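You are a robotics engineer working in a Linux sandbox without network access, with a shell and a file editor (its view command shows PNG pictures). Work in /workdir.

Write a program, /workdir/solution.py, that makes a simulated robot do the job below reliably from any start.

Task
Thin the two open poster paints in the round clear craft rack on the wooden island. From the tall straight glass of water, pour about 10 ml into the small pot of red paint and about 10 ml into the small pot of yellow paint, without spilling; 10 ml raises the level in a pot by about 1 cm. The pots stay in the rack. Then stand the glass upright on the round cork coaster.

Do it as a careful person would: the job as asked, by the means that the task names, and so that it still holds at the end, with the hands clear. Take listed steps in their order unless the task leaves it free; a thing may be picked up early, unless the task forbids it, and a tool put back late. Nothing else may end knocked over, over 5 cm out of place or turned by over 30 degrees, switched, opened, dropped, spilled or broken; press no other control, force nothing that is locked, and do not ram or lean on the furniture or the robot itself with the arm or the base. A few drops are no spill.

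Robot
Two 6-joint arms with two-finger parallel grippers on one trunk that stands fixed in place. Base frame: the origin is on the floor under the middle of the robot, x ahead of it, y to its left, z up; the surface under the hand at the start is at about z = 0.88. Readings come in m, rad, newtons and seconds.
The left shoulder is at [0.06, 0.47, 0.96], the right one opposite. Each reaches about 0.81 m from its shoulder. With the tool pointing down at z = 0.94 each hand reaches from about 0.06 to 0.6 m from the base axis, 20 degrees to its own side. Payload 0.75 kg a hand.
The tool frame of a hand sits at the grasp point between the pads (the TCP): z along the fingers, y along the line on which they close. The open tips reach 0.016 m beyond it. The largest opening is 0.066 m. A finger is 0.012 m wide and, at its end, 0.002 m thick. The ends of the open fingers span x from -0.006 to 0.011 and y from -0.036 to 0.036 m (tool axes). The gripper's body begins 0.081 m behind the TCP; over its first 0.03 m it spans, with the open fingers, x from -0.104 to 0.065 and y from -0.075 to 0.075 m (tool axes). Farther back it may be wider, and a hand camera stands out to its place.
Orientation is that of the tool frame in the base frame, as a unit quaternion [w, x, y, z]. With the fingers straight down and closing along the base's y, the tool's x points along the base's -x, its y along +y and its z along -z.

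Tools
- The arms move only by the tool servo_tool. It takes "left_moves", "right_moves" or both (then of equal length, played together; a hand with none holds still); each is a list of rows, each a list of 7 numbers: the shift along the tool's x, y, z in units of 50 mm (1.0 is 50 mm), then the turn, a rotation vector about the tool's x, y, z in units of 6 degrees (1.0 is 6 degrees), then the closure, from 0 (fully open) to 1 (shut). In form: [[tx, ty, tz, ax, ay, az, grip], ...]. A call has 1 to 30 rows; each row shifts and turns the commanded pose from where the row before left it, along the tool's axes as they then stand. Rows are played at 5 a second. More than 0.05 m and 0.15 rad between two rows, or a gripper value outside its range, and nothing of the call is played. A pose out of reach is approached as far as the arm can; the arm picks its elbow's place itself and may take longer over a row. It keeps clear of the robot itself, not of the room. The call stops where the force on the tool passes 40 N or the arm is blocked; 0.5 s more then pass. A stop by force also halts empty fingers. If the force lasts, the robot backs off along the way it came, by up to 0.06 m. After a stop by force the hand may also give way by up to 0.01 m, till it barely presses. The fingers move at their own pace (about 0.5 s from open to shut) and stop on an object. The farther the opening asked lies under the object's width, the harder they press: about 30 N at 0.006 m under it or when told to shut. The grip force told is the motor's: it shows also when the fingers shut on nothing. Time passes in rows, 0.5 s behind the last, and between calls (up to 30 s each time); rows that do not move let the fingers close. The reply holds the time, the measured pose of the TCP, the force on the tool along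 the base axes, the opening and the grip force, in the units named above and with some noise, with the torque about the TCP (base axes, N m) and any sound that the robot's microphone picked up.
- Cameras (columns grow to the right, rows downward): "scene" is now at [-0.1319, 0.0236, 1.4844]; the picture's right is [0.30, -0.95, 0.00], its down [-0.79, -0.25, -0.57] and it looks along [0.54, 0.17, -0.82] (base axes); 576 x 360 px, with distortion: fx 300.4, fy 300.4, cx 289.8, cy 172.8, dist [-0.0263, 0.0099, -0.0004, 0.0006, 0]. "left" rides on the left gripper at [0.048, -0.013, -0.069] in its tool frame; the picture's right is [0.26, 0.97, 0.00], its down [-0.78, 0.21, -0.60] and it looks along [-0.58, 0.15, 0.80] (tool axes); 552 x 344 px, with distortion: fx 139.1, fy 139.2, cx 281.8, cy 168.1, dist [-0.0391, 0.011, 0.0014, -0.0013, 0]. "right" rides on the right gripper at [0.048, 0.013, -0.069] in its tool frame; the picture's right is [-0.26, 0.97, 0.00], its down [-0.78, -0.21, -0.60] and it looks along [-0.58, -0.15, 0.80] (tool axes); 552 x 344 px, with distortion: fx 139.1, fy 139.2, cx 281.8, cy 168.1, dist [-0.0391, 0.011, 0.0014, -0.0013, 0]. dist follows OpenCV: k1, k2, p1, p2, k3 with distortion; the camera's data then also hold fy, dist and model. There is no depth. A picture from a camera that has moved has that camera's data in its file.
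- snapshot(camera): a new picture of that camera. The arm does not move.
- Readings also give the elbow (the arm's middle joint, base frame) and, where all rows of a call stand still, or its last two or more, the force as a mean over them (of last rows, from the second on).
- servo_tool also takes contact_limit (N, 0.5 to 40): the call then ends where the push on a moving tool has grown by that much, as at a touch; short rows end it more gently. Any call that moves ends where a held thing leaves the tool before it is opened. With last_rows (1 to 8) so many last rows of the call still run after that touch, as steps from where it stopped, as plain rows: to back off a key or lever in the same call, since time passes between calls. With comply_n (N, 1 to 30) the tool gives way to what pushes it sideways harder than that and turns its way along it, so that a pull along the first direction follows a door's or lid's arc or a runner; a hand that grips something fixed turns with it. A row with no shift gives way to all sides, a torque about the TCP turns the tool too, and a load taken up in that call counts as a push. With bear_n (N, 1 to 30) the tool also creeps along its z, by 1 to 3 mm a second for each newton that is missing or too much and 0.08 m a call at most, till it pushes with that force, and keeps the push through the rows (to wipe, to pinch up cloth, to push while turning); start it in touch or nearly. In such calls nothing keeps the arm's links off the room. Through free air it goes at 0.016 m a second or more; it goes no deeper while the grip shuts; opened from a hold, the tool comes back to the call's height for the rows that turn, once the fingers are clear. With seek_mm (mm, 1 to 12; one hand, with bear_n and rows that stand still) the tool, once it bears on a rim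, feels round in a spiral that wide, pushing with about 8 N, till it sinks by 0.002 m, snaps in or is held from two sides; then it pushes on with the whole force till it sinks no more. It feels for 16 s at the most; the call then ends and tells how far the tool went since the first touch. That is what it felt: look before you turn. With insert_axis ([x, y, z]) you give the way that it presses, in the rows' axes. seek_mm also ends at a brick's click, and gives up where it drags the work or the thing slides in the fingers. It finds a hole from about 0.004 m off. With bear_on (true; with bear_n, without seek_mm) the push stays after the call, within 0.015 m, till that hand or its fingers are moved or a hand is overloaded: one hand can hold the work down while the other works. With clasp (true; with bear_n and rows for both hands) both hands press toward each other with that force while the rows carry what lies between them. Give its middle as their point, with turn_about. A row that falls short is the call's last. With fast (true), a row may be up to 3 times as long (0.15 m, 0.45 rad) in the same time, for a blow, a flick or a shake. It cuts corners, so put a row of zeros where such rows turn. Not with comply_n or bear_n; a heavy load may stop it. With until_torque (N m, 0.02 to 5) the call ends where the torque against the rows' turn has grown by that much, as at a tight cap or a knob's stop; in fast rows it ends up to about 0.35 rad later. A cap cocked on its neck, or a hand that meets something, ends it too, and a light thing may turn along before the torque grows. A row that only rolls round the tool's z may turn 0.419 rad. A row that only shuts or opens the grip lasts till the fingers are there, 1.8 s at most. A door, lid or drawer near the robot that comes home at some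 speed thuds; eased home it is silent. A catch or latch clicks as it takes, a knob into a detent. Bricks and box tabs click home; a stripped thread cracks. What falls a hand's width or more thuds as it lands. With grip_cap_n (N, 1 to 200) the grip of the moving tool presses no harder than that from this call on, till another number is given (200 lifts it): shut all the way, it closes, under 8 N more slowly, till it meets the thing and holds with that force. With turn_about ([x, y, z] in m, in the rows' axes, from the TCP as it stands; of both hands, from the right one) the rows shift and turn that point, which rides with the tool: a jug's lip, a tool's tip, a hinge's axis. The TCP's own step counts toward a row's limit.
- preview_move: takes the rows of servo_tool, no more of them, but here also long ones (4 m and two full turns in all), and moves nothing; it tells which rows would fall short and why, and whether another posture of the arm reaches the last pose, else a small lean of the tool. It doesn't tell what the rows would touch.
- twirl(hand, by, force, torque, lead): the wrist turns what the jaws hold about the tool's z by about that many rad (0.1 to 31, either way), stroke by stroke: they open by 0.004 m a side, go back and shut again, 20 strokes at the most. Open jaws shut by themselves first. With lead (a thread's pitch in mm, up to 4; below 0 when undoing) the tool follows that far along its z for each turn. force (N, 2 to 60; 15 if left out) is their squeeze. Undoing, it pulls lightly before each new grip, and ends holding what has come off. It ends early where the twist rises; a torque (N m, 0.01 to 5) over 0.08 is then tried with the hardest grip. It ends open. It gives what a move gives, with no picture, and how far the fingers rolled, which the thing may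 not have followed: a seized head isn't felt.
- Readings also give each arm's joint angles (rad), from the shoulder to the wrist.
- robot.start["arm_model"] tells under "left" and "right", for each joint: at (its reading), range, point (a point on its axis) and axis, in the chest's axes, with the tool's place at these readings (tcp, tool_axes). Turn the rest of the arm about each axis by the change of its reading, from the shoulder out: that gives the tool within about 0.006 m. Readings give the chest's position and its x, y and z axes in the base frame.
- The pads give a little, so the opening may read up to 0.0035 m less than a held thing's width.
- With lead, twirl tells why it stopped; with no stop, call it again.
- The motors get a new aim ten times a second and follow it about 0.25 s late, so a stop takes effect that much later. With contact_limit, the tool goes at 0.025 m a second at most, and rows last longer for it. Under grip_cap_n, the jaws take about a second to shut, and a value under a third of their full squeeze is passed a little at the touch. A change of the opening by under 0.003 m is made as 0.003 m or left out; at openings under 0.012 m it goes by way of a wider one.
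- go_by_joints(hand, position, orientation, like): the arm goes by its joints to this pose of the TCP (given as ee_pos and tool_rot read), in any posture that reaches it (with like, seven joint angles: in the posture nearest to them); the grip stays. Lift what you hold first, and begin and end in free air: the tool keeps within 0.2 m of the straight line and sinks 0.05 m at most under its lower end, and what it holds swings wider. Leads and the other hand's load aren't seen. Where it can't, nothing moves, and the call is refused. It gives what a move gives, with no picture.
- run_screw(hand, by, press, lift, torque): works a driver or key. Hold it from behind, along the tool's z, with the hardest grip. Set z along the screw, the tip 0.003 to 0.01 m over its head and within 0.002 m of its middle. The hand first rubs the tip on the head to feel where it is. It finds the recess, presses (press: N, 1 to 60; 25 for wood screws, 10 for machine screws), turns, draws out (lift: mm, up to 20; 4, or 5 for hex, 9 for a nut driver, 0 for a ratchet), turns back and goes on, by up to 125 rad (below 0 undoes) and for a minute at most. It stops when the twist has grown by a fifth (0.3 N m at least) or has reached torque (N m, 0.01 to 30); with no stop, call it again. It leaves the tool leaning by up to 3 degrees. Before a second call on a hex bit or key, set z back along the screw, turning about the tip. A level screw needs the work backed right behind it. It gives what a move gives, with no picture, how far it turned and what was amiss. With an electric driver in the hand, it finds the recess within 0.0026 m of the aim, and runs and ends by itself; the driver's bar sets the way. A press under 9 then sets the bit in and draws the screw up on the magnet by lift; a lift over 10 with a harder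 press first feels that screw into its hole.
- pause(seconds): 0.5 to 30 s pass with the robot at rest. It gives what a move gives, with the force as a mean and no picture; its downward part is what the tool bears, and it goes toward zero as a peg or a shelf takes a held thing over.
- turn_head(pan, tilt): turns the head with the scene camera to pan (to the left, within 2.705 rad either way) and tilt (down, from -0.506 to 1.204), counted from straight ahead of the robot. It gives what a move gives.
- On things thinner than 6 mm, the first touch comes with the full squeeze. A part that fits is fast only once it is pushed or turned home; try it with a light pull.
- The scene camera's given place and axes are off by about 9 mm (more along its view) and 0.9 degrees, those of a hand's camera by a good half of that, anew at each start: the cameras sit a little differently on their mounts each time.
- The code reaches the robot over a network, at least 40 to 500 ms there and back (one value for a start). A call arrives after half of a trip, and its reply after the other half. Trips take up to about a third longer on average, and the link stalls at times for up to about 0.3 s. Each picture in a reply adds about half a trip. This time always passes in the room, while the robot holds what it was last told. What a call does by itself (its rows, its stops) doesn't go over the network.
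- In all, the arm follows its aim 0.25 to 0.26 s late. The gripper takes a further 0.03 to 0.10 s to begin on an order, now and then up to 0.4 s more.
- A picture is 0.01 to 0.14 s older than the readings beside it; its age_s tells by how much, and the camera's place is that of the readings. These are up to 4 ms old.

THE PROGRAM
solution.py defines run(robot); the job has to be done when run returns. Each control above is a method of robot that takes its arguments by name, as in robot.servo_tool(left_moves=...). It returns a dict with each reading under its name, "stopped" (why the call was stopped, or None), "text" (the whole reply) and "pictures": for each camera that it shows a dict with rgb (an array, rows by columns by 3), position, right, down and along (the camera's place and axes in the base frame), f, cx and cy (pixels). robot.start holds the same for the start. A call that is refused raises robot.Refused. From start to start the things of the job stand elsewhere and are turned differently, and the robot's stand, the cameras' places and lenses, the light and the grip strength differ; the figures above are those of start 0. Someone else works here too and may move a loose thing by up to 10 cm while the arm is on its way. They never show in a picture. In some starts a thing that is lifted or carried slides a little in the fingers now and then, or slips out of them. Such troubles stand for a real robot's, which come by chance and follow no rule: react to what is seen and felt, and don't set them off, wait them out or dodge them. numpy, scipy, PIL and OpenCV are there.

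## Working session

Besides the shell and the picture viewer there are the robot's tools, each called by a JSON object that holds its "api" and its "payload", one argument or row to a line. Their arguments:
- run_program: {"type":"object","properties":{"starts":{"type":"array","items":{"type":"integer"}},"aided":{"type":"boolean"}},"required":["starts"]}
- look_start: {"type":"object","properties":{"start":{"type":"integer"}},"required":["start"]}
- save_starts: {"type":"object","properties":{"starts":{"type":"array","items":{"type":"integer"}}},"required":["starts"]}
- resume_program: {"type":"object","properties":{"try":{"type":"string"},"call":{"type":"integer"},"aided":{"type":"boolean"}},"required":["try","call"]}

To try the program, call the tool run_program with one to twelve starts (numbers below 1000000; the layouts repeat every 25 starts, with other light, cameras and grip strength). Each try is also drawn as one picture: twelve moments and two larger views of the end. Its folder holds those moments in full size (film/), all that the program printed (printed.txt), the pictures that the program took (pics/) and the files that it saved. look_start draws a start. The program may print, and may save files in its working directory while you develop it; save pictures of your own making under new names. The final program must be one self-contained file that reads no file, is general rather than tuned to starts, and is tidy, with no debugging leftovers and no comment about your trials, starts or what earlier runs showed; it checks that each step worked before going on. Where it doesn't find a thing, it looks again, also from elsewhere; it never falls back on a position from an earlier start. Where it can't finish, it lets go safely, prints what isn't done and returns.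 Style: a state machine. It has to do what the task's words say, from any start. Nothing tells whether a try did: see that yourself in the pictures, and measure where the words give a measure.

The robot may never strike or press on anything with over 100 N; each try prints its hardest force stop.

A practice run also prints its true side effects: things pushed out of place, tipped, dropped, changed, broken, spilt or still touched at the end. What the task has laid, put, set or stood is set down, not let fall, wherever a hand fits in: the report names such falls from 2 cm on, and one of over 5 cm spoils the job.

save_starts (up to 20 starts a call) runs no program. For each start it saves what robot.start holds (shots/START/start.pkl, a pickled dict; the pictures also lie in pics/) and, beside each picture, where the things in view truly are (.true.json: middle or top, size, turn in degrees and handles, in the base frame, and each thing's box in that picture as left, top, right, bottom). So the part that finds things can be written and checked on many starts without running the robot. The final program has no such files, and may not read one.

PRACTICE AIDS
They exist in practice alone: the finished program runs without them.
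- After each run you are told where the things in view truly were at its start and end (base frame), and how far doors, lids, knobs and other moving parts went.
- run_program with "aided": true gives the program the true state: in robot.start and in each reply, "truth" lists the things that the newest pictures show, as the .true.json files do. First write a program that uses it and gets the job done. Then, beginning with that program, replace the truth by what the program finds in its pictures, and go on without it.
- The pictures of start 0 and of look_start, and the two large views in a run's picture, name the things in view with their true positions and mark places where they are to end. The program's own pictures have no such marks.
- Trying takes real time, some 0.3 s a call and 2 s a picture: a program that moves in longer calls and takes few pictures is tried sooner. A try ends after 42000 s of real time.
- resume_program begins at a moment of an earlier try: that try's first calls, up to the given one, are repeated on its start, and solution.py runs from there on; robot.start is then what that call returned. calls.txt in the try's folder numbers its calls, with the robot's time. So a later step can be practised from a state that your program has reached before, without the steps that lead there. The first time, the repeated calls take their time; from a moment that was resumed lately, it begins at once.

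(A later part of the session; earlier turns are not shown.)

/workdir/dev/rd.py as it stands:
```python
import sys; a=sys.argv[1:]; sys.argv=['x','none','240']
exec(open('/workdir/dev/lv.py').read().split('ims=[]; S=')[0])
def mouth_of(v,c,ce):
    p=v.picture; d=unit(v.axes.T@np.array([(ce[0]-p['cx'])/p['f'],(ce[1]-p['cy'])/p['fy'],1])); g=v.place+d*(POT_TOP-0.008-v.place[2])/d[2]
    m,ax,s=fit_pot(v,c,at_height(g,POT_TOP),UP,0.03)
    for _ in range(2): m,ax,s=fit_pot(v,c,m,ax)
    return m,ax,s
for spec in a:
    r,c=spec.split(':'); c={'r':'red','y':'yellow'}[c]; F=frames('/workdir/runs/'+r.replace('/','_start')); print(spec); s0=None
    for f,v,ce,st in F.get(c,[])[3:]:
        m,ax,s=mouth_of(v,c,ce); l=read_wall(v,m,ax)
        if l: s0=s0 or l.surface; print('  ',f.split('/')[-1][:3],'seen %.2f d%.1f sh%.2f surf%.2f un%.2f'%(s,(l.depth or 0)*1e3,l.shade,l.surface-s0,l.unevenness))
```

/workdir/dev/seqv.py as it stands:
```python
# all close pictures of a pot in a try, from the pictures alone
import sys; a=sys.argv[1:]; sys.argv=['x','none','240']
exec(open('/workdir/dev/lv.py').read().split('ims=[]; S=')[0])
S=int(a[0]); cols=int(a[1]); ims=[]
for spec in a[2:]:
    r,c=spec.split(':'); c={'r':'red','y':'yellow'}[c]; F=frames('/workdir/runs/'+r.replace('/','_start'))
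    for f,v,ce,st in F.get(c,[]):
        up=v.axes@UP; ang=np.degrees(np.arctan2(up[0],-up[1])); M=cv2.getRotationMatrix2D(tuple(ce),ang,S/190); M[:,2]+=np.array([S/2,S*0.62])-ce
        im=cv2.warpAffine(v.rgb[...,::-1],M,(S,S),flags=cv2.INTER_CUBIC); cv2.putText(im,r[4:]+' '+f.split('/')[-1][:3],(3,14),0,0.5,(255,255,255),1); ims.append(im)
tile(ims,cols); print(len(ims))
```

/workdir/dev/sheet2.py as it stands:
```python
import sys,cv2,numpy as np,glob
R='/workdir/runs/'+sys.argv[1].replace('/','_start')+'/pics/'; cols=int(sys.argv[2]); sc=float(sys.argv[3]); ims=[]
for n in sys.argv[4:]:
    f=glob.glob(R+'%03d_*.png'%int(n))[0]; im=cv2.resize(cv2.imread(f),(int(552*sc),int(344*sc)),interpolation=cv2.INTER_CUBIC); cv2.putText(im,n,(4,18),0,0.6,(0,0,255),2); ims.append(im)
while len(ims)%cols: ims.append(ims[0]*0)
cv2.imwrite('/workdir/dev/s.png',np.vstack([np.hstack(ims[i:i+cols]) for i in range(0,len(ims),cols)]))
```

View /workdir/dev/s.png

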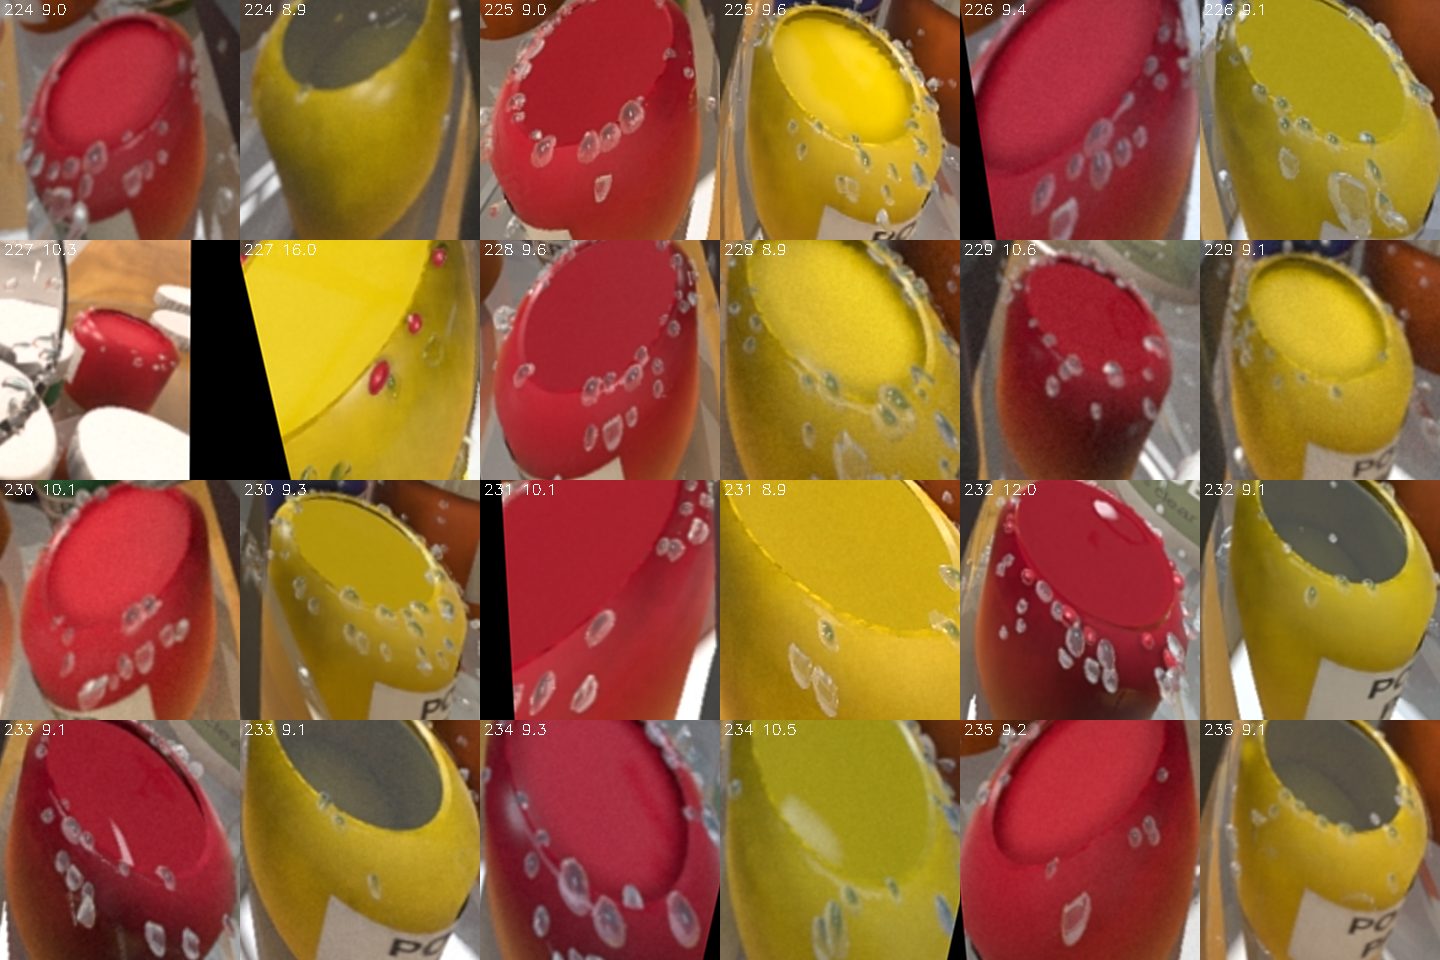

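```bash
cd /workdir/dev; python seqv.py 210 7 039/232:r; python rd.py 039/232:r
```

```text
15
039/232:r
   048 seen 0.68 d10.8 sh0.71 surf0.00 un0.73
   051 seen 0.68 d11.0 sh0.73 surf-0.01 un0.83
   053 seen 0.62 d11.0 sh0.71 surf-0.05 un0.82
   056 seen 0.66 d11.0 sh0.71 surf0.06 un0.85
   058 seen 0.64 d10.9 sh0.69 surf-0.05 un0.81
   061 seen 0.64 d11.0 sh0.70 surf-0.02 un0.82
   063 seen 0.63 d8.7 sh0.76 surf0.13 un0.71
   066 seen 0.57 d5.0 sh0.57 surf0.26 un0.47
   068 seen 0.63 d3.3 sh0.05 surf0.09 un0.02
   071 seen 0.66 d3.1 sh0.07 surf0.11 un0.02
   073 seen 0.35 d2.7 sh0.02 surf0.09 un0.02
   076 seen 0.31 d0.0 sh0.00 surf0.14 un0.05
```

View /workdir/dev/s.png

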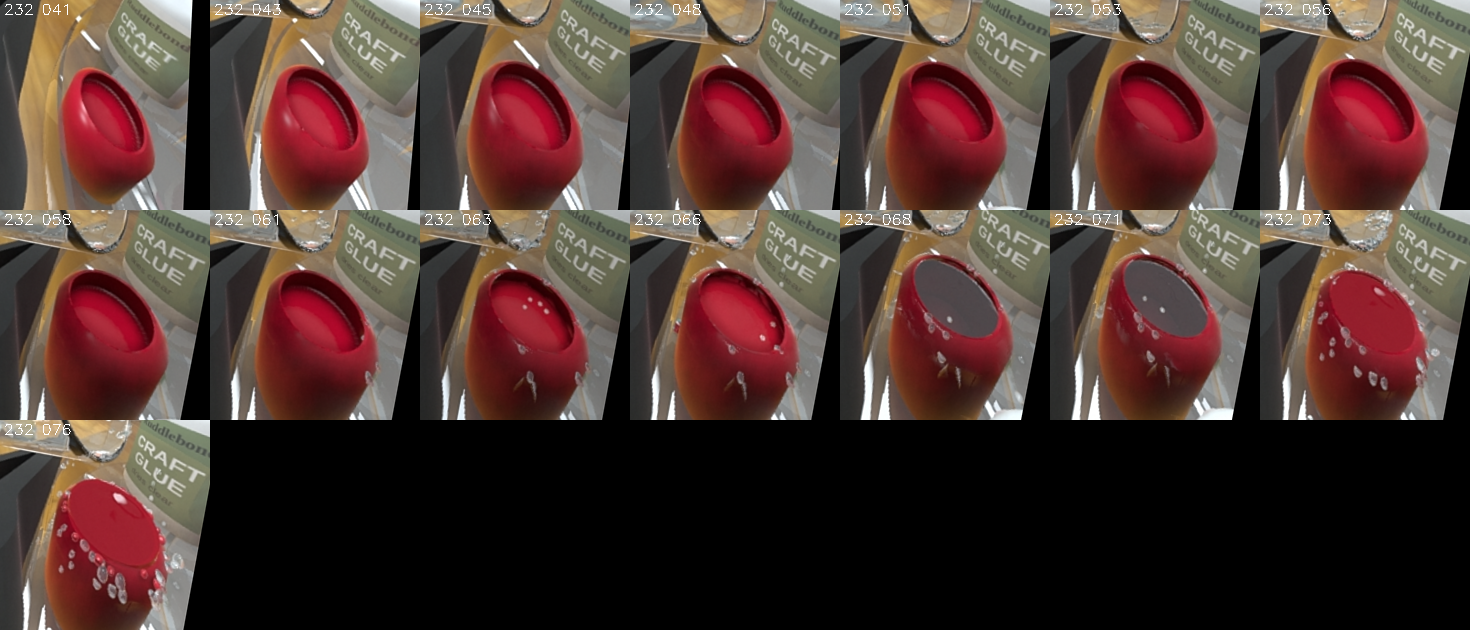

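```bash
cd /workdir/dev; cat src/32_close.py | sed -n 130,295p
```

```text
    return rims[0], axes[0], agreement(rims, axes, 1.2, 32)[0]


def fit_standing_glass(view, rim, axis, reach, lean=6.5 * DEG):
    ahead = unit(across(rim - view.place, UP))
    frame, step = np.array([ahead, np.cross(UP, ahead), UP]), 0.025 * norm(rim - view.place)
    within = (reach, reach, min(reach, 0.02), lean, lean)
    return fit_glass(view, lambda x: (rim + x[:, :3] @ frame, unit(axis + x[:, 3:] @ frame[:2])),
                     within, (1.6 * step, step, step, 3 * DEG, 3 * DEG), within, water_share=0.25)


def fit_held_glass(view, rim, axis):
    """For a view in the tool's frame. Between the pads the glass can slide two ways and swing about their line."""
    def pose(x):
        axes = unit(about(1, x[:, 2]) @ axis + np.outer(x[:, 3], [0, 1, 0]))
        shifts = np.column_stack([np.zeros(len(x)), x[:, 4], x[:, 1]])
        return across(rim, axis) + (rim @ axis + x[:, :1]) * axes + shifts, axes

    return fit_glass(view, pose, (0.024, 0.012, 48 * DEG, 0, 0), (0.0015, 0.002, 2 * DEG, 1.5 * DEG, 0.001),
                     (0.015, 0.005, 30 * DEG, 2 * DEG, 0.0015), water_share=0.0)


def glass_mask(view, rim, axis):
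    """The pixels that a glass covers."""
    ends = np.vstack([circle(rim - depth * axis, axis, GLASS_RADIUS + 0.001, 24)[0] for depth in (0, GLASS_HEIGHT)])
    mask = np.zeros(view.rgb.shape[:2], np.uint8)
    cv2.fillConvexPoly(mask, cv2.convexHull(np.round(view.project(ends)).astype(np.int32)), 1)
    return mask.astype(np.float32)


def find_coaster_below(view, centre, reach):
    """The middle of the coaster from close by, and a score.

    It is found by the cork's speckles, which stand out against the wood's streaks, and then placed by its edge.
    """
    colours = np.log(smooth(view.rgb, 0.6) + 20)
    gy, gx = np.gradient(smooth(np.log(view.rgb.sum(2) + 40.0), 0.6))
    xx, xy, yy = (smooth(product, 1.4) for product in (gx * gx, gx * gy, gy * gy))
    speckle = 0.5 * np.log(np.maximum(xx + yy - np.hypot(xx - yy, 2 * xy), 1e-8))
    brown = (np.abs(paleness(view, centre) - 0.3) < 0.55).astype(np.float32)
    edges, (edge, tangents) = Edges(view), circle(np.zeros(3), UP, COASTER_RADIUS, 36)
    arcs = ring(COASTER_RADIUS, 96).reshape(16, 6, 3)

    def corkness(spots):
        middle, inner, on, outer = (spots[:, None] + share * edge for share in (0.65, 0.88, 1.0, 1.2))
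        step = np.minimum(view.read(speckle, middle), view.read(speckle, inner)) - view.read(speckle, outer)
        fits = view.read(brown, inner) * (np.tanh(step / 0.7) + 0.5 * edges.agreement(on, tangents, 1.2))
        seen = view.shows(inner) & view.shows(outer)
        return (fits * seen).sum(1) / (seen.sum(1) + 12)

    def contrast(spots):
        inner, outer = (view.read(colours, spots[:, None, None] + share * arcs).mean(2) for share in (0.968, 1.032))
        return np.tanh(norm(inner - outer) / 0.25).sum(1)

    spot, score = best_spot(corkness, centre, reach, 0.005)
    arcs = arcs[(view.shows(spot + 0.84 * arcs) & view.shows(spot + 1.16 * arcs)).all(1)]
    return (best_spot(contrast, spot, 0.018, 0.002)[0] if len(arcs) > 2 else spot), score


def table_margin(view, spot):
    """How far the table's wood reaches from a spot towards the robot, up to 0.08."""
    backs = np.arange(0, 0.081, 0.004)
    points = spot + grid(-backs, np.linspace(-0.1, 0.1, 41), [0.0]).reshape(len(backs), -1, 3)
    seen = view.shows(points)
    wood = (view.read(paleness(view, spot), points) < 0.55) & seen
    return backs[(wood.sum(1) + 1 < 0.25 * seen.sum(1)) | (backs == backs[-1])][0]


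def pot_outline(eye, mouth, axis):
    """Points, tangents and weights of a pot seen from `eye`.

    46 points lie on its outline, then 26 on the far and 10 on the near edge of its mouth.
    """
    height = (eye - mouth) @ axis
    towards = across(eye - mouth, axis)
    distance = norm(towards)

    def radial(angles):
        return (np.outer(np.cos(angles), towards) + np.outer(np.sin(angles), np.cross(axis, towards))) / distance

    angles = np.linspace(0.9, 2 * np.pi - 0.9, 36)
    bulge, slope = POT_RADIUS - POT_NECK, np.full(len(angles), 0.5)
    for _ in range(6):
        radius, drop = POT_NECK + bulge * np.cos(slope), POT_SHOULDER * (1 - np.sin(slope))
        slope = np.arctan2(POT_SHOULDER * np.maximum(radius - distance * np.cos(angles), 0), bulge * (height + drop))
    shoulder_points = radius[:, None] * radial(angles) - np.outer(drop, axis)
    shoulder_normals = unit(POT_SHOULDER * np.cos(slope)[:, None] * radial(angles)
                            + np.outer(bulge * np.sin(slope), axis))
    sides = radial(np.repeat([1, -1], 5) * np.arccos(min(POT_RADIUS / distance, 1)))
    side_points = POT_RADIUS * sides - np.outer(np.tile(np.linspace(POT_SHOULDER, 0.03, 5), 2), axis)
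    edge = radial(np.linspace(1.0, 2 * np.pi + 1.0, 36, endpoint=False))
    points = mouth + np.vstack([shoulder_points, side_points, POT_MOUTH * edge])
    tangents = np.vstack([np.cross(np.vstack([shoulder_normals, sides]), points[:46] - eye), np.cross(edge, axis)])
    return points, unit(tangents), np.r_[slope > 0.02, np.ones(46)]


def fit_pot(view, colour, mouth, up, reach=0.0):
    """Middle of a pot's mouth, the pot's axis, and about the share of its outline in view that was found."""
    paint = smooth(paintness(view.rgb, colour), 0.6)
    light = np.log(smooth(view.rgb[..., 0], 0.6) + 15)
    outer, far, near = slice(0, 46), slice(46, 72), slice(72, None)

    def outline(middle, axis):
        points, tangents, weight = pot_outline(view.place, middle, axis)
        uv, n = view.normals(points, tangents)
        return points, uv, n * np.sign(((uv - view.project(middle)) * n).sum(1, keepdims=True)), weight

    expected = mouth
    for half in (reach, reach / 3, reach / 9) if reach else ():
        points, uv, n, weight = outline(mouth, up)
        shifts = grid(*[np.linspace(-half, half, 15)] * 2, np.linspace(-1, 1, 11) * min(half, 0.014))
        step = n * max(2.0, 30 * half / norm(mouth - view.place))
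        uv = view.project(points + shifts[:, None])
        body = sample(paint, uv[:, outer] - step[outer]) - sample(paint, uv[:, outer] + step[outer])
        lip = uv[:, far] + unit(n[far])
        far_edge = np.tanh((sample(light, lip) - sample(light, uv[:, far] - step[far])) / 0.4)
        fits = np.hstack([body, far_edge * np.minimum(sample(paint, lip) / 0.3, 1)])
        fits = np.where(view.shows(points + shifts[:, None])[:, :far.stop], fits, 0.15) @ weight[:far.stop] / far.stop
        mouth = mouth + shifts[(fits - 0.04 * (norm(mouth + shifts - expected) / reach) ** 2).argmax()]

    def pose(x):
        return mouth + x[:3] * 1e-3, unit(up + np.r_[x[3:] * 1e-2, 0])

    def misses(x):
        return ((view.project(pot_outline(view.place, *pose(x))[0]) - seen) * n).sum(1)

    x = np.zeros(5)
    for width in (4, 2.5, 2):
        points, uv, n, weight = outline(*pose(x))
        seen, strength = edges_along(light, uv, n, width)
        seen[outer], strength[outer] = edges_along(-paint, uv[outer], n[outer], width)
        seen[near], strength[near] = edges_along(3 * light, uv[near], n[near], width + 1, either_way=True)
        weight = weight * (strength > 0.11) * view.shows(points, width)
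        x = least_squares(lambda x: np.r_[misses(x) * weight / 0.4, x[2] / 6, x[3:] / 3], x, loss="soft_l1").x
    return (*pose(x), (weight @ (np.abs(misses(x)) < 1)) / (view.shows(points).sum() + 12))


GLARE = 110  # A lamp's reflection in the paint is at least this bright in all three colours.

Level = namedtuple("Level", "depth shade surface unevenness")
Level.__doc__ = """What shows in a pot: how far under the mouth the dark band of the far wall ends, if it does,
how much darker that wall is than the liquid's surface, and how light and how uneven the surface is."""


def read_wall(view, mouth, up):
    """The level in a pot, or None if its far wall is hidden."""
    image, sight = smooth(np.log(view.rgb.sum(2) + 40.0), 0.4), mouth - view.place
    ahead, angles = unit(across(sight, up)), np.linspace(-0.5, 0.5, 21)[:, None]
    under_neck = (POT_BORE - POT_MOUTH) * -(sight @ up) / (sight @ ahead + POT_MOUTH)
    depths = np.arange(under_neck - 0.0005, 0.016, 0.0001)
    wall = mouth + POT_BORE * (np.cos(angles) * ahead + np.sin(angles) * np.cross(up, ahead))
    wall = wall[:, None] - depths[:, None] * up
    wall = wall[view.shows(wall[:, len(depths) // 3])]
    spots = grid(np.arange(-0.012, 0.0055, 0.001), np.arange(-0.012, 0.0125, 0.001))
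    spots = mouth + spots[norm(spots) < 0.0125] @ [ahead, np.cross(up, ahead)]
    if len(wall) < 7 or view.shows(spots).mean() < 0.3:
        return None
    spots = spots[view.shows(spots)]
    free_of_glare = view.read(smooth(view.rgb.min(2), 0.9), spots) < GLARE
    spots = spots[free_of_glare] if free_of_glare.mean() > 0.15 else spots
    light = np.percentile(view.read(image, wall), 30, axis=0)
    ends = depths[light - np.minimum.accumulate(light) > 0.12]
    dim, surface = np.percentile(view.read(smooth(image, 0.9), spots), [4, 50])
    return Level(ends[0] if len(ends) else None, surface - light[depths > 0.003].mean(), surface, surface - dim)
```

```bash
cd /workdir/dev; python seqv.py 200 8 039/227:y; python rd.py 039/227:y
```

```text
16
039/227:y
   160 seen 0.34 d11.5 sh0.48 surf0.00 un0.25
   162 seen 0.37 d10.9 sh0.48 surf-0.01 un0.25
   164 seen 0.33 d11.4 sh0.50 surf0.07 un0.28
   168 seen 0.35 d9.5 sh0.45 surf0.10 un0.35
   171 seen 0.38 d9.6 sh0.58 surf0.09 un0.42
   176 seen 0.28 d8.8 sh0.44 surf0.06 un0.32
   178 seen 0.33 d7.4 sh0.55 surf0.13 un0.28
   181 seen 0.33 d7.2 sh1.07 surf0.74 un0.61
   267 seen 0.32 d0.0 sh0.03 surf0.24 un0.04
   277 seen 0.20 d0.0 sh0.03 surf0.29 un0.04
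   279 seen 0.19 d0.0 sh0.02 surf0.30 un0.05
   281 seen 0.25 d0.0 sh0.02 surf0.27 un0.04
   284 seen 0.32 d0.0 sh0.01 surf0.33 un0.04
```

View /workdir/dev/s.png

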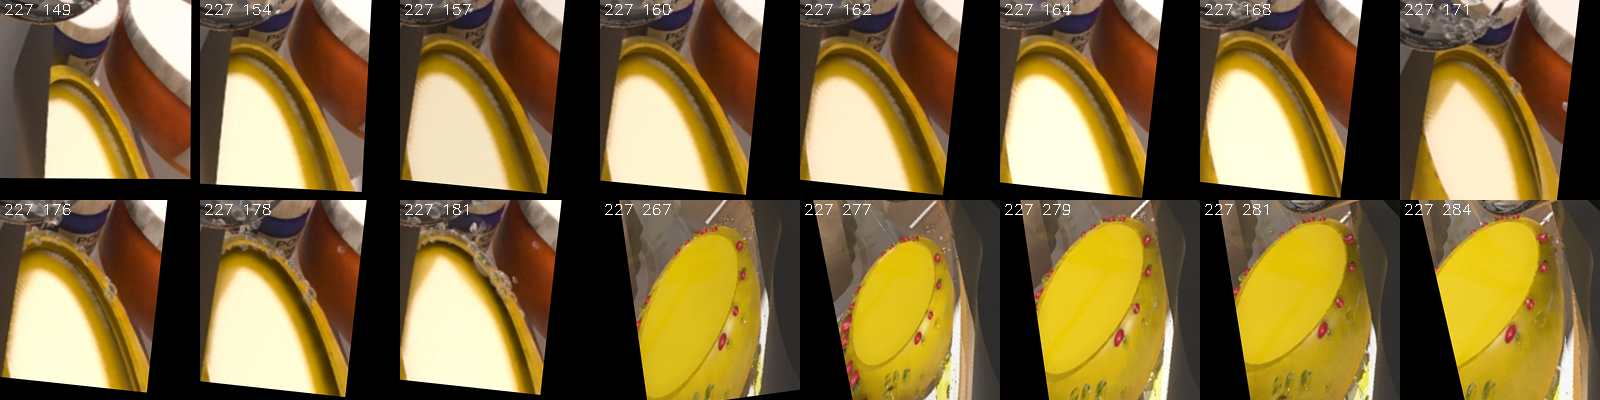

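```bash
cd /workdir/dev; ls ../runs/039_start227/pics | tr '\n' ' '; echo; sed -n 165,290p ../runs/039_start227/calls.txt | cut -c1-200
```

```text
000_left.json 000_left.png 000_right.json 000_right.png 000_scene.json 000_scene.png 005_scene.json 005_scene.png 010_left.json 010_left.png 014_left.json 014_left.png 017_left.json 017_left.png 019_left.json 019_left.png 022_left.json 022_left.png 024_left.json 024_left.png 027_left.json 027_left.png 029_left.json 029_left.png 032_left.json 032_left.png 036_left.json 036_left.png 039_left.json 039_left.png 041_left.json 041_left.png 043_left.json 043_left.png 046_left.json 046_left.png 049_left.json 049_left.png 052_left.json 052_left.png 054_left.json 054_left.png 057_left.json 057_left.png 059_left.json 059_left.png 062_left.json 062_left.png 064_left.json 064_left.png 067_left.json 067_left.png 069_left.json 069_left.png 079_left.json 079_left.png 080_left.json 080_left.png 090_left.json 090_left.png 093_left.json 093_left.png 095_left.json 095_left.png 097_left.json 097_left.png 099_left.json 099_left.png 102_left.json 102_left.png 109_scene.json 109_scene.png 112_right.json 112_right.png 115_right.json 115_right.png 117_right.json 117_right.png 119_right.json 119_right.png 122_right.json 122_right.png 124_right.json 124_right.png 126_right.json 126_right.png 129_right.json 129_right.png 131_right.json 131_right.png 133_right.json 133_right.png 137_right.json 137_right.png 139_right.json 139_right.png 142_right.json 142_right.png 144_right.json 144_right.png 147_right.json 147_right.png 149_right.json 149_right.png 151_right.json 151_right.png 154_right.json 154_right.png 157_right.json 157_right.png 160_right.json 160_right.png 162_right.json 162_right.png 164_right.json 164_right.png 166_right.json 166_right.png 168_right.json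 168_right.png 171_right.json 171_right.png 176_right.json 176_right.png 178_right.json 178_right.png 181_right.json 181_right.png 183_right.json 183_right.png 185_right.json 185_right.png 190_right.json 190_right.png 192_right.json 192_right.png 194_right.json 194_right.png 196_right.json 196_right.png 199_right.json 199_right.png 203_right.json 203_right.png 204_right.json 204_right.png 216_right.json 216_right.png 218_right.json 218_right.png 220_right.json 220_right.png 222_right.json 222_right.png 224_right.json 224_right.png 226_right.json 226_right.png 232_scene.json 232_scene.png 235_left.json 235_left.png 239_left.json 239_left.png 241_left.json 241_left.png 243_left.json 243_left.png 245_left.json 245_left.png 247_left.json 247_left.png 249_left.json 249_left.png 252_left.json 252_left.png 254_left.json 254_left.png 256_left.json 256_left.png 258_left.json 258_left.png 260_left.json 260_left.png 263_left.json 263_left.png 265_left.json 265_left.png 267_left.json 267_left.png 270_left.json 270_left.png 272_left.json 272_left.png 275_left.json 275_left.png 277_left.json 277_left.png 279_left.json 279_left.png 281_left.json 281_left.png 284_left.json 284_left.png 291_left.json 291_left.png 292_left.json 292_left.png 301_left.json 301_left.png 303_left.json 303_left.png 305_left.json 305_left.png 307_left.json 307_left.png 309_left.json 309_left.png 312_left.json 312_left.png 318_scene.json 318_scene.png 321_right.json 321_right.png 323_right.json 323_right.png 325_right.json 325_right.png 327_right.json 327_right.png 329_right.json 329_right.png 332_right.json 332_right.png 335_right.json 335_right.png 337_right.json 337_right.png 339_right.json 339_right.png 341_right.json 341_right.png 343_right.json 343_right.png 344_right.json 344_right.png 353_right.json 353_right.png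 355_right.json 355_right.png 365_right.json 365_right.png 367_right.json 367_right.png 369_right.json 369_right.png 371_right.json 371_right.png 373_right.json 373_right.png 375_right.json 375_right.png 377_right.json 377_right.png 
165 297.6 s snapshot
166 300.0 s servo_tool
167 301.5 s servo_tool
168 301.7 s snapshot
169 308.0 s servo_tool
170 309.9 s servo_tool
171 310.1 s snapshot
172 310.6 s snapshot
173 314.9 s servo_tool
174 316.2 s servo_tool
175 318.1 s servo_tool
176 319.3 s servo_tool
177 320.6 s servo_tool
178 321.9 s servo_tool
179 323.1 s servo_tool
180 324.4 s servo_tool
181 325.3 s servo_tool
182 326.8 s servo_tool
183 327.0 s snapshot
184 328.8 s servo_tool
185 329.0 s snapshot
186 330.7 s servo_tool
187 330.9 s snapshot
188 332.6 s servo_tool
189 332.8 s snapshot
190 334.4 s servo_tool
191 334.6 s snapshot
192 338.4 s servo_tool
193 338.5 s snapshot
194 341.1 s servo_tool
195 345.9 s servo_tool
196 350.8 s servo_tool
197 352.0 s turn_head
198 352.1 s snapshot
199 359.6 s servo_tool
200 365.6 s servo_tool
201 365.8 s snapshot
202 370.7 s servo_tool
203 372.2 s servo_tool
204 372.4 s snapshot
205 376.8 s servo_tool
206 377.0 s snapshot
207 379.9 s servo_tool
208 380.1 s snapshot
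209 382.5 s servo_tool
210 382.6 s snapshot
211 385.1 s servo_tool
212 385.2 s snapshot
213 387.8 s servo_tool
214 388.0 s snapshot
215 391.4 s servo_tool
216 391.5 s snapshot
217 397.0 s servo_tool
218 397.2 s snapshot
219 399.2 s servo_tool
220 399.4 s snapshot
221 403.4 s servo_tool
222 403.6 s snapshot
223 409.6 s servo_tool
224 409.8 s snapshot
225 412.6 s servo_tool
226 412.7 s snapshot
227 419.1 s servo_tool
228 419.2 s snapshot
229 421.8 s servo_tool
230 422.0 s snapshot
231 424.6 s servo_tool
232 427.3 s servo_tool
233 427.4 s snapshot
234 430.3 s servo_tool
235 430.5 s snapshot
236 436.1 s servo_tool
237 436.3 s snapshot
238 438.7 s servo_tool
239 438.8 s snapshot
240 441.7 s servo_tool
241 441.9 s snapshot
242 443.7 s servo_tool
243 443.8 s snapshot
244 445.2 s servo_tool
245 446.4 s servo_tool
246 446.6 s snapshot
247 448.5 s servo_tool
248 450.4 s servo_tool
249 453.4 s servo_tool
250 457.6 s servo_tool
251 461.5 s servo_tool
252 461.6 s snapshot
253 462.1 s snapshot
254 465.5 s servo_tool
255 467.2 s servo_tool
256 468.5 s servo_tool
257 469.7 s servo_tool
258 471.0 s servo_tool
259 472.3 s servo_tool
260 473.3 s servo_tool
261 475.0 s servo_tool
262 475.2 s snapshot
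263 476.9 s servo_tool
264 477.0 s snapshot
265 478.7 s servo_tool
266 478.9 s snapshot
267 480.5 s servo_tool
268 480.8 s snapshot
269 482.4 s servo_tool
270 482.5 s snapshot
271 486.3 s servo_tool
272 486.5 s snapshot
273 489.3 s servo_tool
274 493.8 s servo_tool
275 498.2 s servo_tool
276 502.7 s servo_tool
277 503.9 s turn_head
278 504.1 s snapshot
279 507.9 s servo_tool
280 511.4 s servo_tool
281 511.6 s snapshot
282 514.8 s servo_tool
283 514.9 s snapshot
284 518.5 s servo_tool
285 518.6 s snapshot
286 521.7 s servo_tool
287 521.8 s snapshot
288 524.5 s servo_tool
289 524.6 s snapshot
290 528.1 s servo_tool
```

View /workdir/runs/039_start227/film.png

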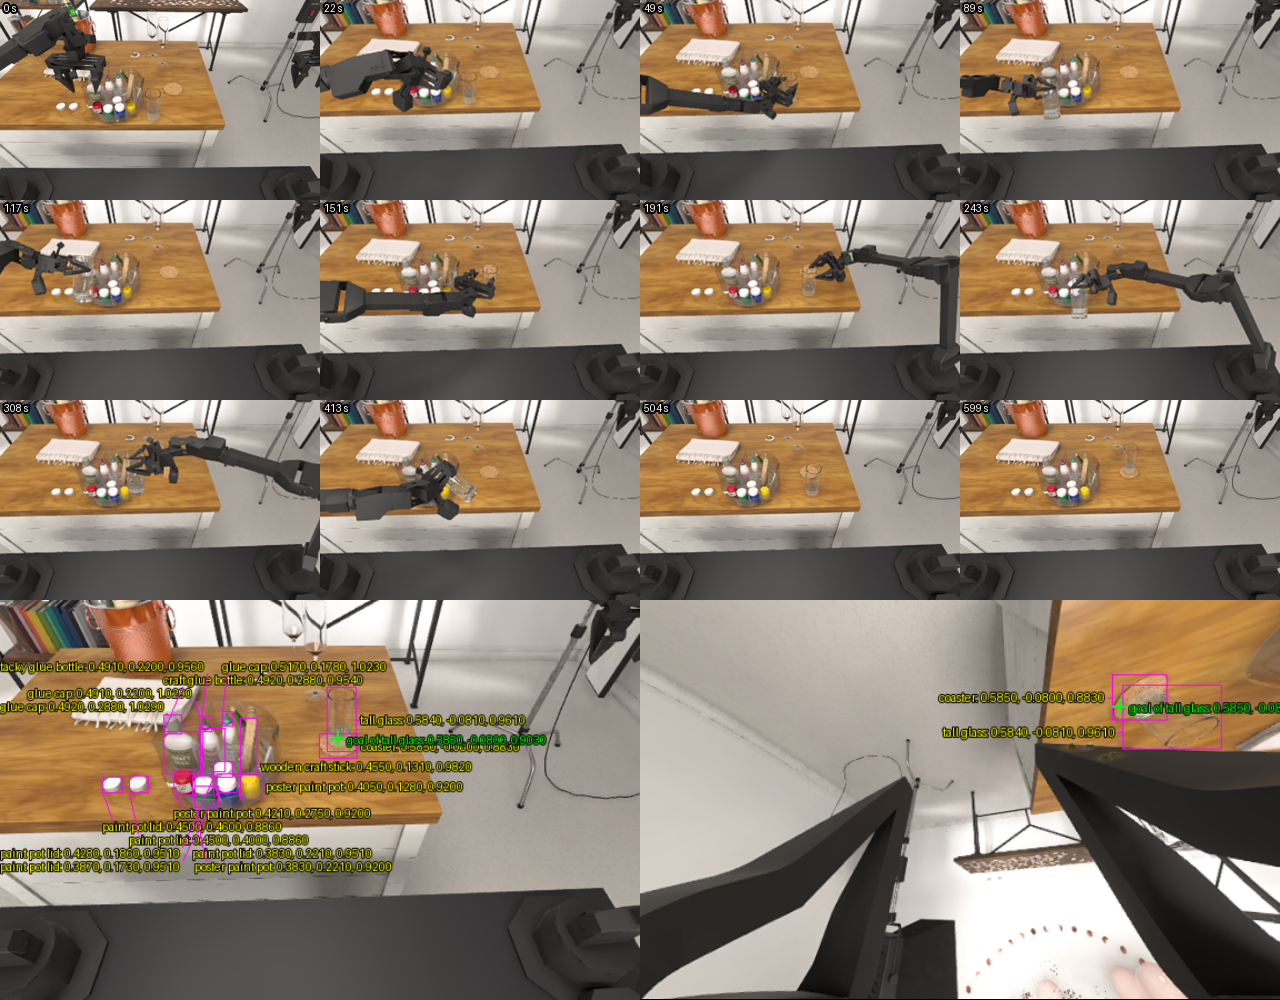

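```bash
cd /workdir/dev; python sheet2.py 039/227 3 0.95 171 176 178 181 183 185 190 192 194 196 199 203
```

```text
(no output)
```

View /workdir/dev/s.png

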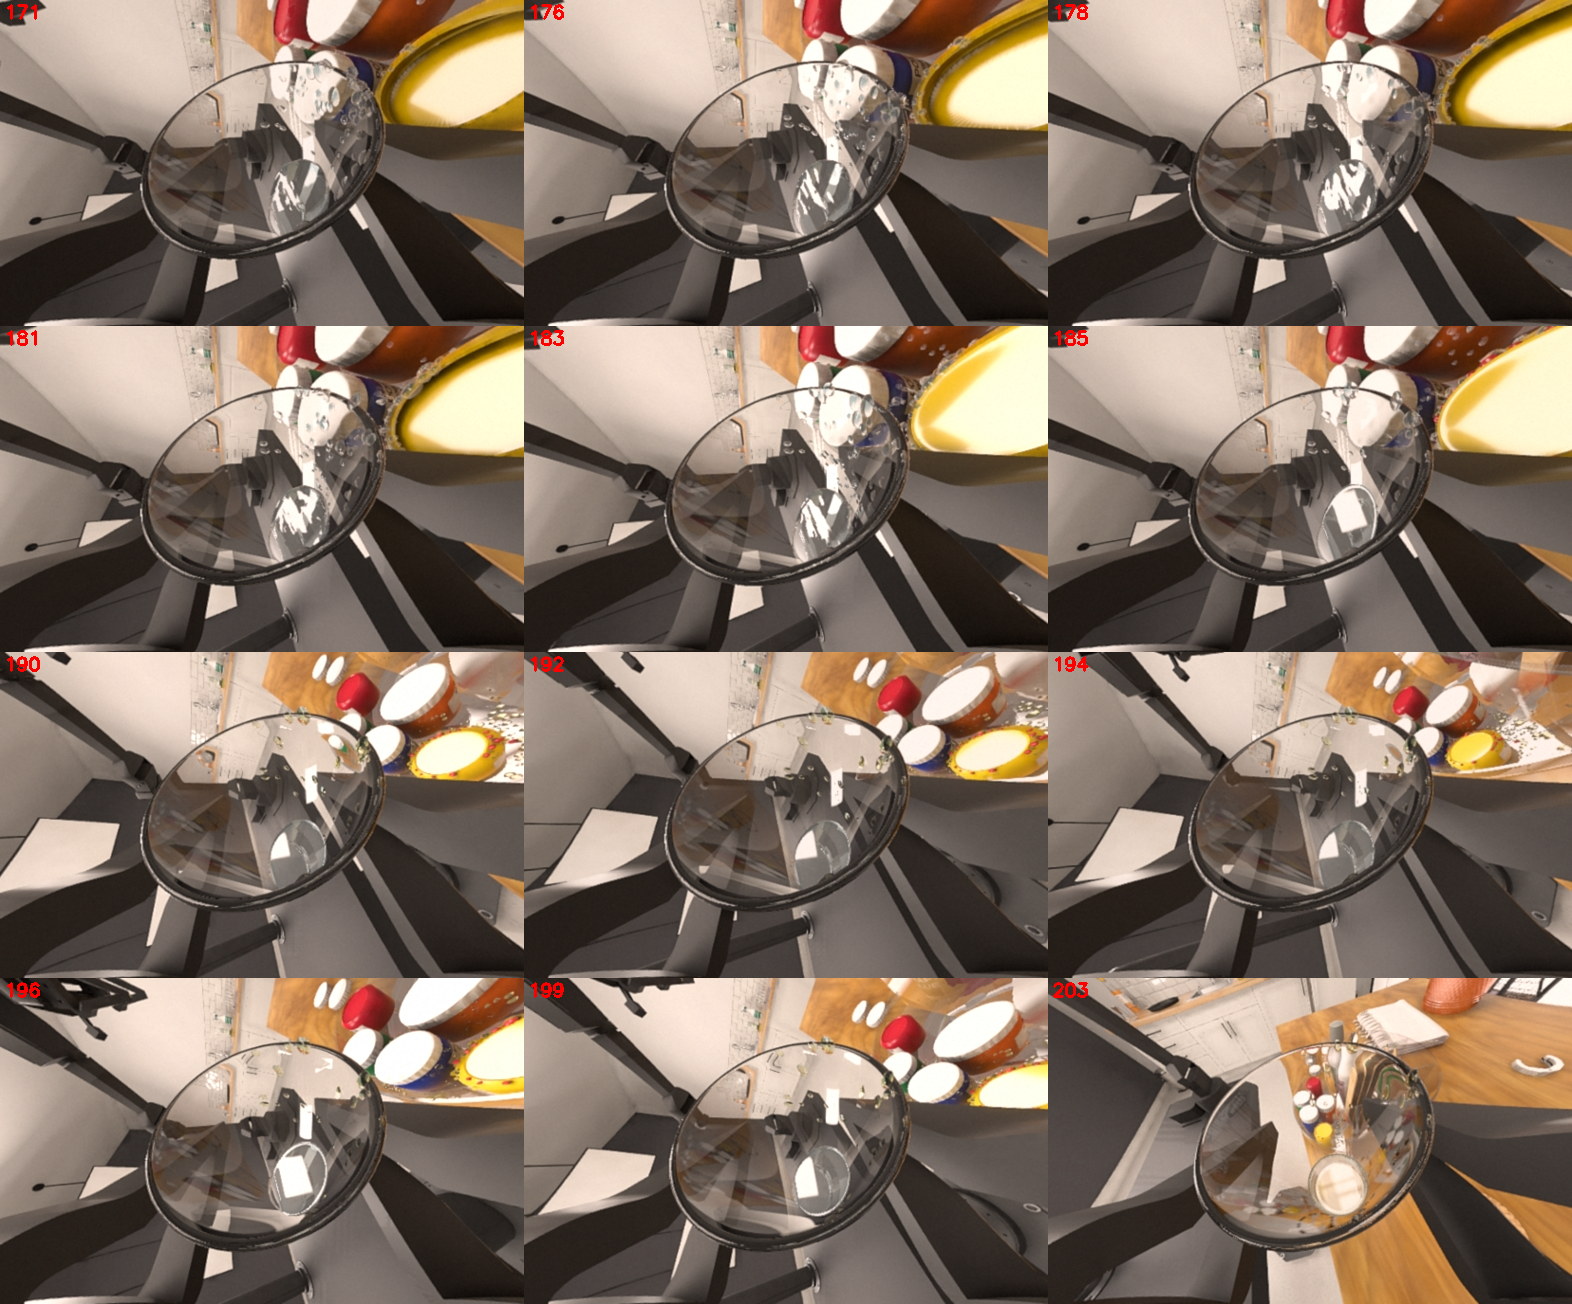

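```bash
cd /workdir/dev; python seqv.py 480 3 039/232:r >/dev/null; python - <<'E'
import cv2
im=cv2.imread('s.png'); cv2.imwrite('s.png',im[480*3:480*5])
E
cat rep3.py; echo ------; cat dsim6.py; echo -----; cat mkseq3.py; sed -n 1,40p src/10_base.py | grep -n POT
```

```text
exec(open('/workdir/dev/ld.py').read())
SEQ=pickle.load(open('seq3.pkl','rb'))
def replay(seq):
    st=seq['steps']; D=Dose(Level(*st[0]['level'])); est=[]
    for k,t in enumerate(st):
        if k and t['gush']: D.tip(t['peak']*DEG)
        elif k: D.unsettle(1.5*DEG)
        if t['level']: D.read(Level(*t['level']))
        est.append(D.given())
    return est,D
if sys.argv[0].endswith('rep3.py'):
    R=[]
    for seq in SEQ:
        if seq['T']:
            est,D=replay(seq); R.append((seq['T'],est[-1],D.amounts.std(),seq['colour']=='red'))
            if abs(seq['T']-est[-1])>1.3: print(seq['run'],seq['colour'],seq['T'],np.round(est[3:],1))
    R=np.array(R); e=R[:,0]-R[:,1]; k=R[:,0]<14
    print(len(R),'bias %.2f sd %.2f own %.2f red %.2f yellow %.2f; without overflows %.2f %.2f'%(e.mean(),e.std(),R[:,2].mean(),e[R[:,3]>0].mean(),e[R[:,3]==0].mean(),e[k].mean(),e[k].std()))
------
exec(open('/workdir/dev/ld.py').read())
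import em2
p,g,_=pickle.load(open('em2.pkl','rb'))
GUESSES=2000
def world(seed):
    rng=np.random.default_rng(seed); n=rng.normal
    span=2.8*np.exp(n()*0.38); onset=78+n()*1.6-span; tpm=0.14*np.exp(n()*0.3); dry=rng.choice([10.2,11.4])+n()*0.4; bias=n()*0.75; dd=np.clip(0.64+(dry-10.2)*0.1+n()*0.1,0.45,1.0); a=0.0; reg=True
    def look():
        r=dry-a/1.05; u=10.8+0.5*(dry-10.8)-a/1.07+bias
        none=rng.random()<0.004+0.9*em2.sig(((-1.3 if reg else 2.1)-r)/0.45)
        d=max(r+(0.39*min(a/6,1)-0.34*min(a/.3,1)*np.exp(-a/2) if reg else -0.18),3.2)+n()*(0.2 if a<0.1 else 0.55)
        if rng.random()<(0.02+em2.sig((3.6-r)/0.7))*(1 if reg else 0.4): d=max(4.2,r+2)+n()*1.1
        sh=min(0.09*dd/0.68*max(u+0.95,0),dd) if reg else 0.075*max(r-3.1,0)
        wrong=rng.random()<(0.15 if sh<0.1 else 0.02)
        return Level(None if none else d*1e-3,sh+n()*(0.015+0.06*sh),0.3 if reg!=wrong else 0,0)
    D=Dose(Level((dry+n()*0.2)*1e-3,dd,0,0)); k=0; wet=0
    while not D.over() and k<30:
        pk=D.next_peak(); D.tip(pk); k+=1; onset+=n()*(1.2 if rng.random()<0.04 else 0.2)
        q=2.6*(max(pk/DEG+n()*0.31-onset-tpm*a,0)/span)**1.83*np.exp(n()*0.18); a+=q; wet+=q>0.1
        if a>3 and q>0.3 and rng.random()<0.4: reg=rng.random()<0.5
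        D.read(look())
    return a,k,wet,D.given()
def trial(cfg):
    globals().update(cfg); R=np.array([world(s) for s in range(1400)]); a=R[:,0]
    from scipy.stats import norm as N; W=(R[:,2]+np.roll(R[:,2],1)); pf=N.cdf(np.log(np.maximum(W,1)/17.3)/0.22).mean(); pd=2*((a<7)|(a>13)).mean()
    return 'flag %.1f dose %.1f sum %.1f '%(100*pf,100*pd,100*(pf+pd))+'%s mean %.2f sd %.2f  <7 %.1f%% <8 %.1f%% >12 %.1f%% >13 %.1f%% >14 %.1f%% cycles %.1f wet %.1f'%([round(v/DEG,2) if 'STEP' in k else v for k,v in cfg.items()],a.mean(),a.std(),*(100*m.mean() for m in (a<7,a<8,a>12,a>13,a>14)),R[:,1].mean(),R[:,2].mean())
from multiprocessing import Pool
base={}
C=[{**base,**c} for c in eval(sys.argv[1])]
for r in Pool(2).map(trial,C,1): print(r)
-----
__name__="lib"; exec(open("/workdir/dev/gtest.py").read()); exec(open('truthml.py').read())
OVER={'031_start%d'%k for k in (141,142,143,144,145,146)}
out=[]
for d in sorted(glob.glob('/workdir/runs/0*/say.txt')):
    run=d.split('/')[-2]
    if run[:3]<'026' or 'cycle' not in open(d).read(): continue
    L=load(run); last={}; prev=cur=None
    for i,e in enumerate(L,1):
        if e[0]=='note' and e[1][0]=='STATE': prev,cur=cur,e[1][1]
        last[i]=prev
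    G=[f for f in wet(run) if f['kind']=='gauge' and f['cy']]
    for c in('red','yellow'):
        st=[dict(peak=f['cy'][2],gush=last[f['i']]=='pour',level=(lambda l:l and tuple(l))(read_wall(f['v'],f['m'],f['ax'])),est=f['cy'][6]) for f in G if f['cy'][1]==c]
        if st: out.append(dict(run=run,colour=c,steps=st,T=None if run in OVER else TRUE.get(run)))
pickle.dump(out,open('seq3.pkl','wb')); print(len(out),'hidden',sum(t['level'] is None for s in out for t in s['steps']))
24:POT_RADIUS, POT_SHOULDER, POT_NECK, POT_MOUTH, POT_BORE = 0.0205, 0.0043, 0.0138, 0.0153, 0.018
25:POT_TOP = TABLE + 0.064
```

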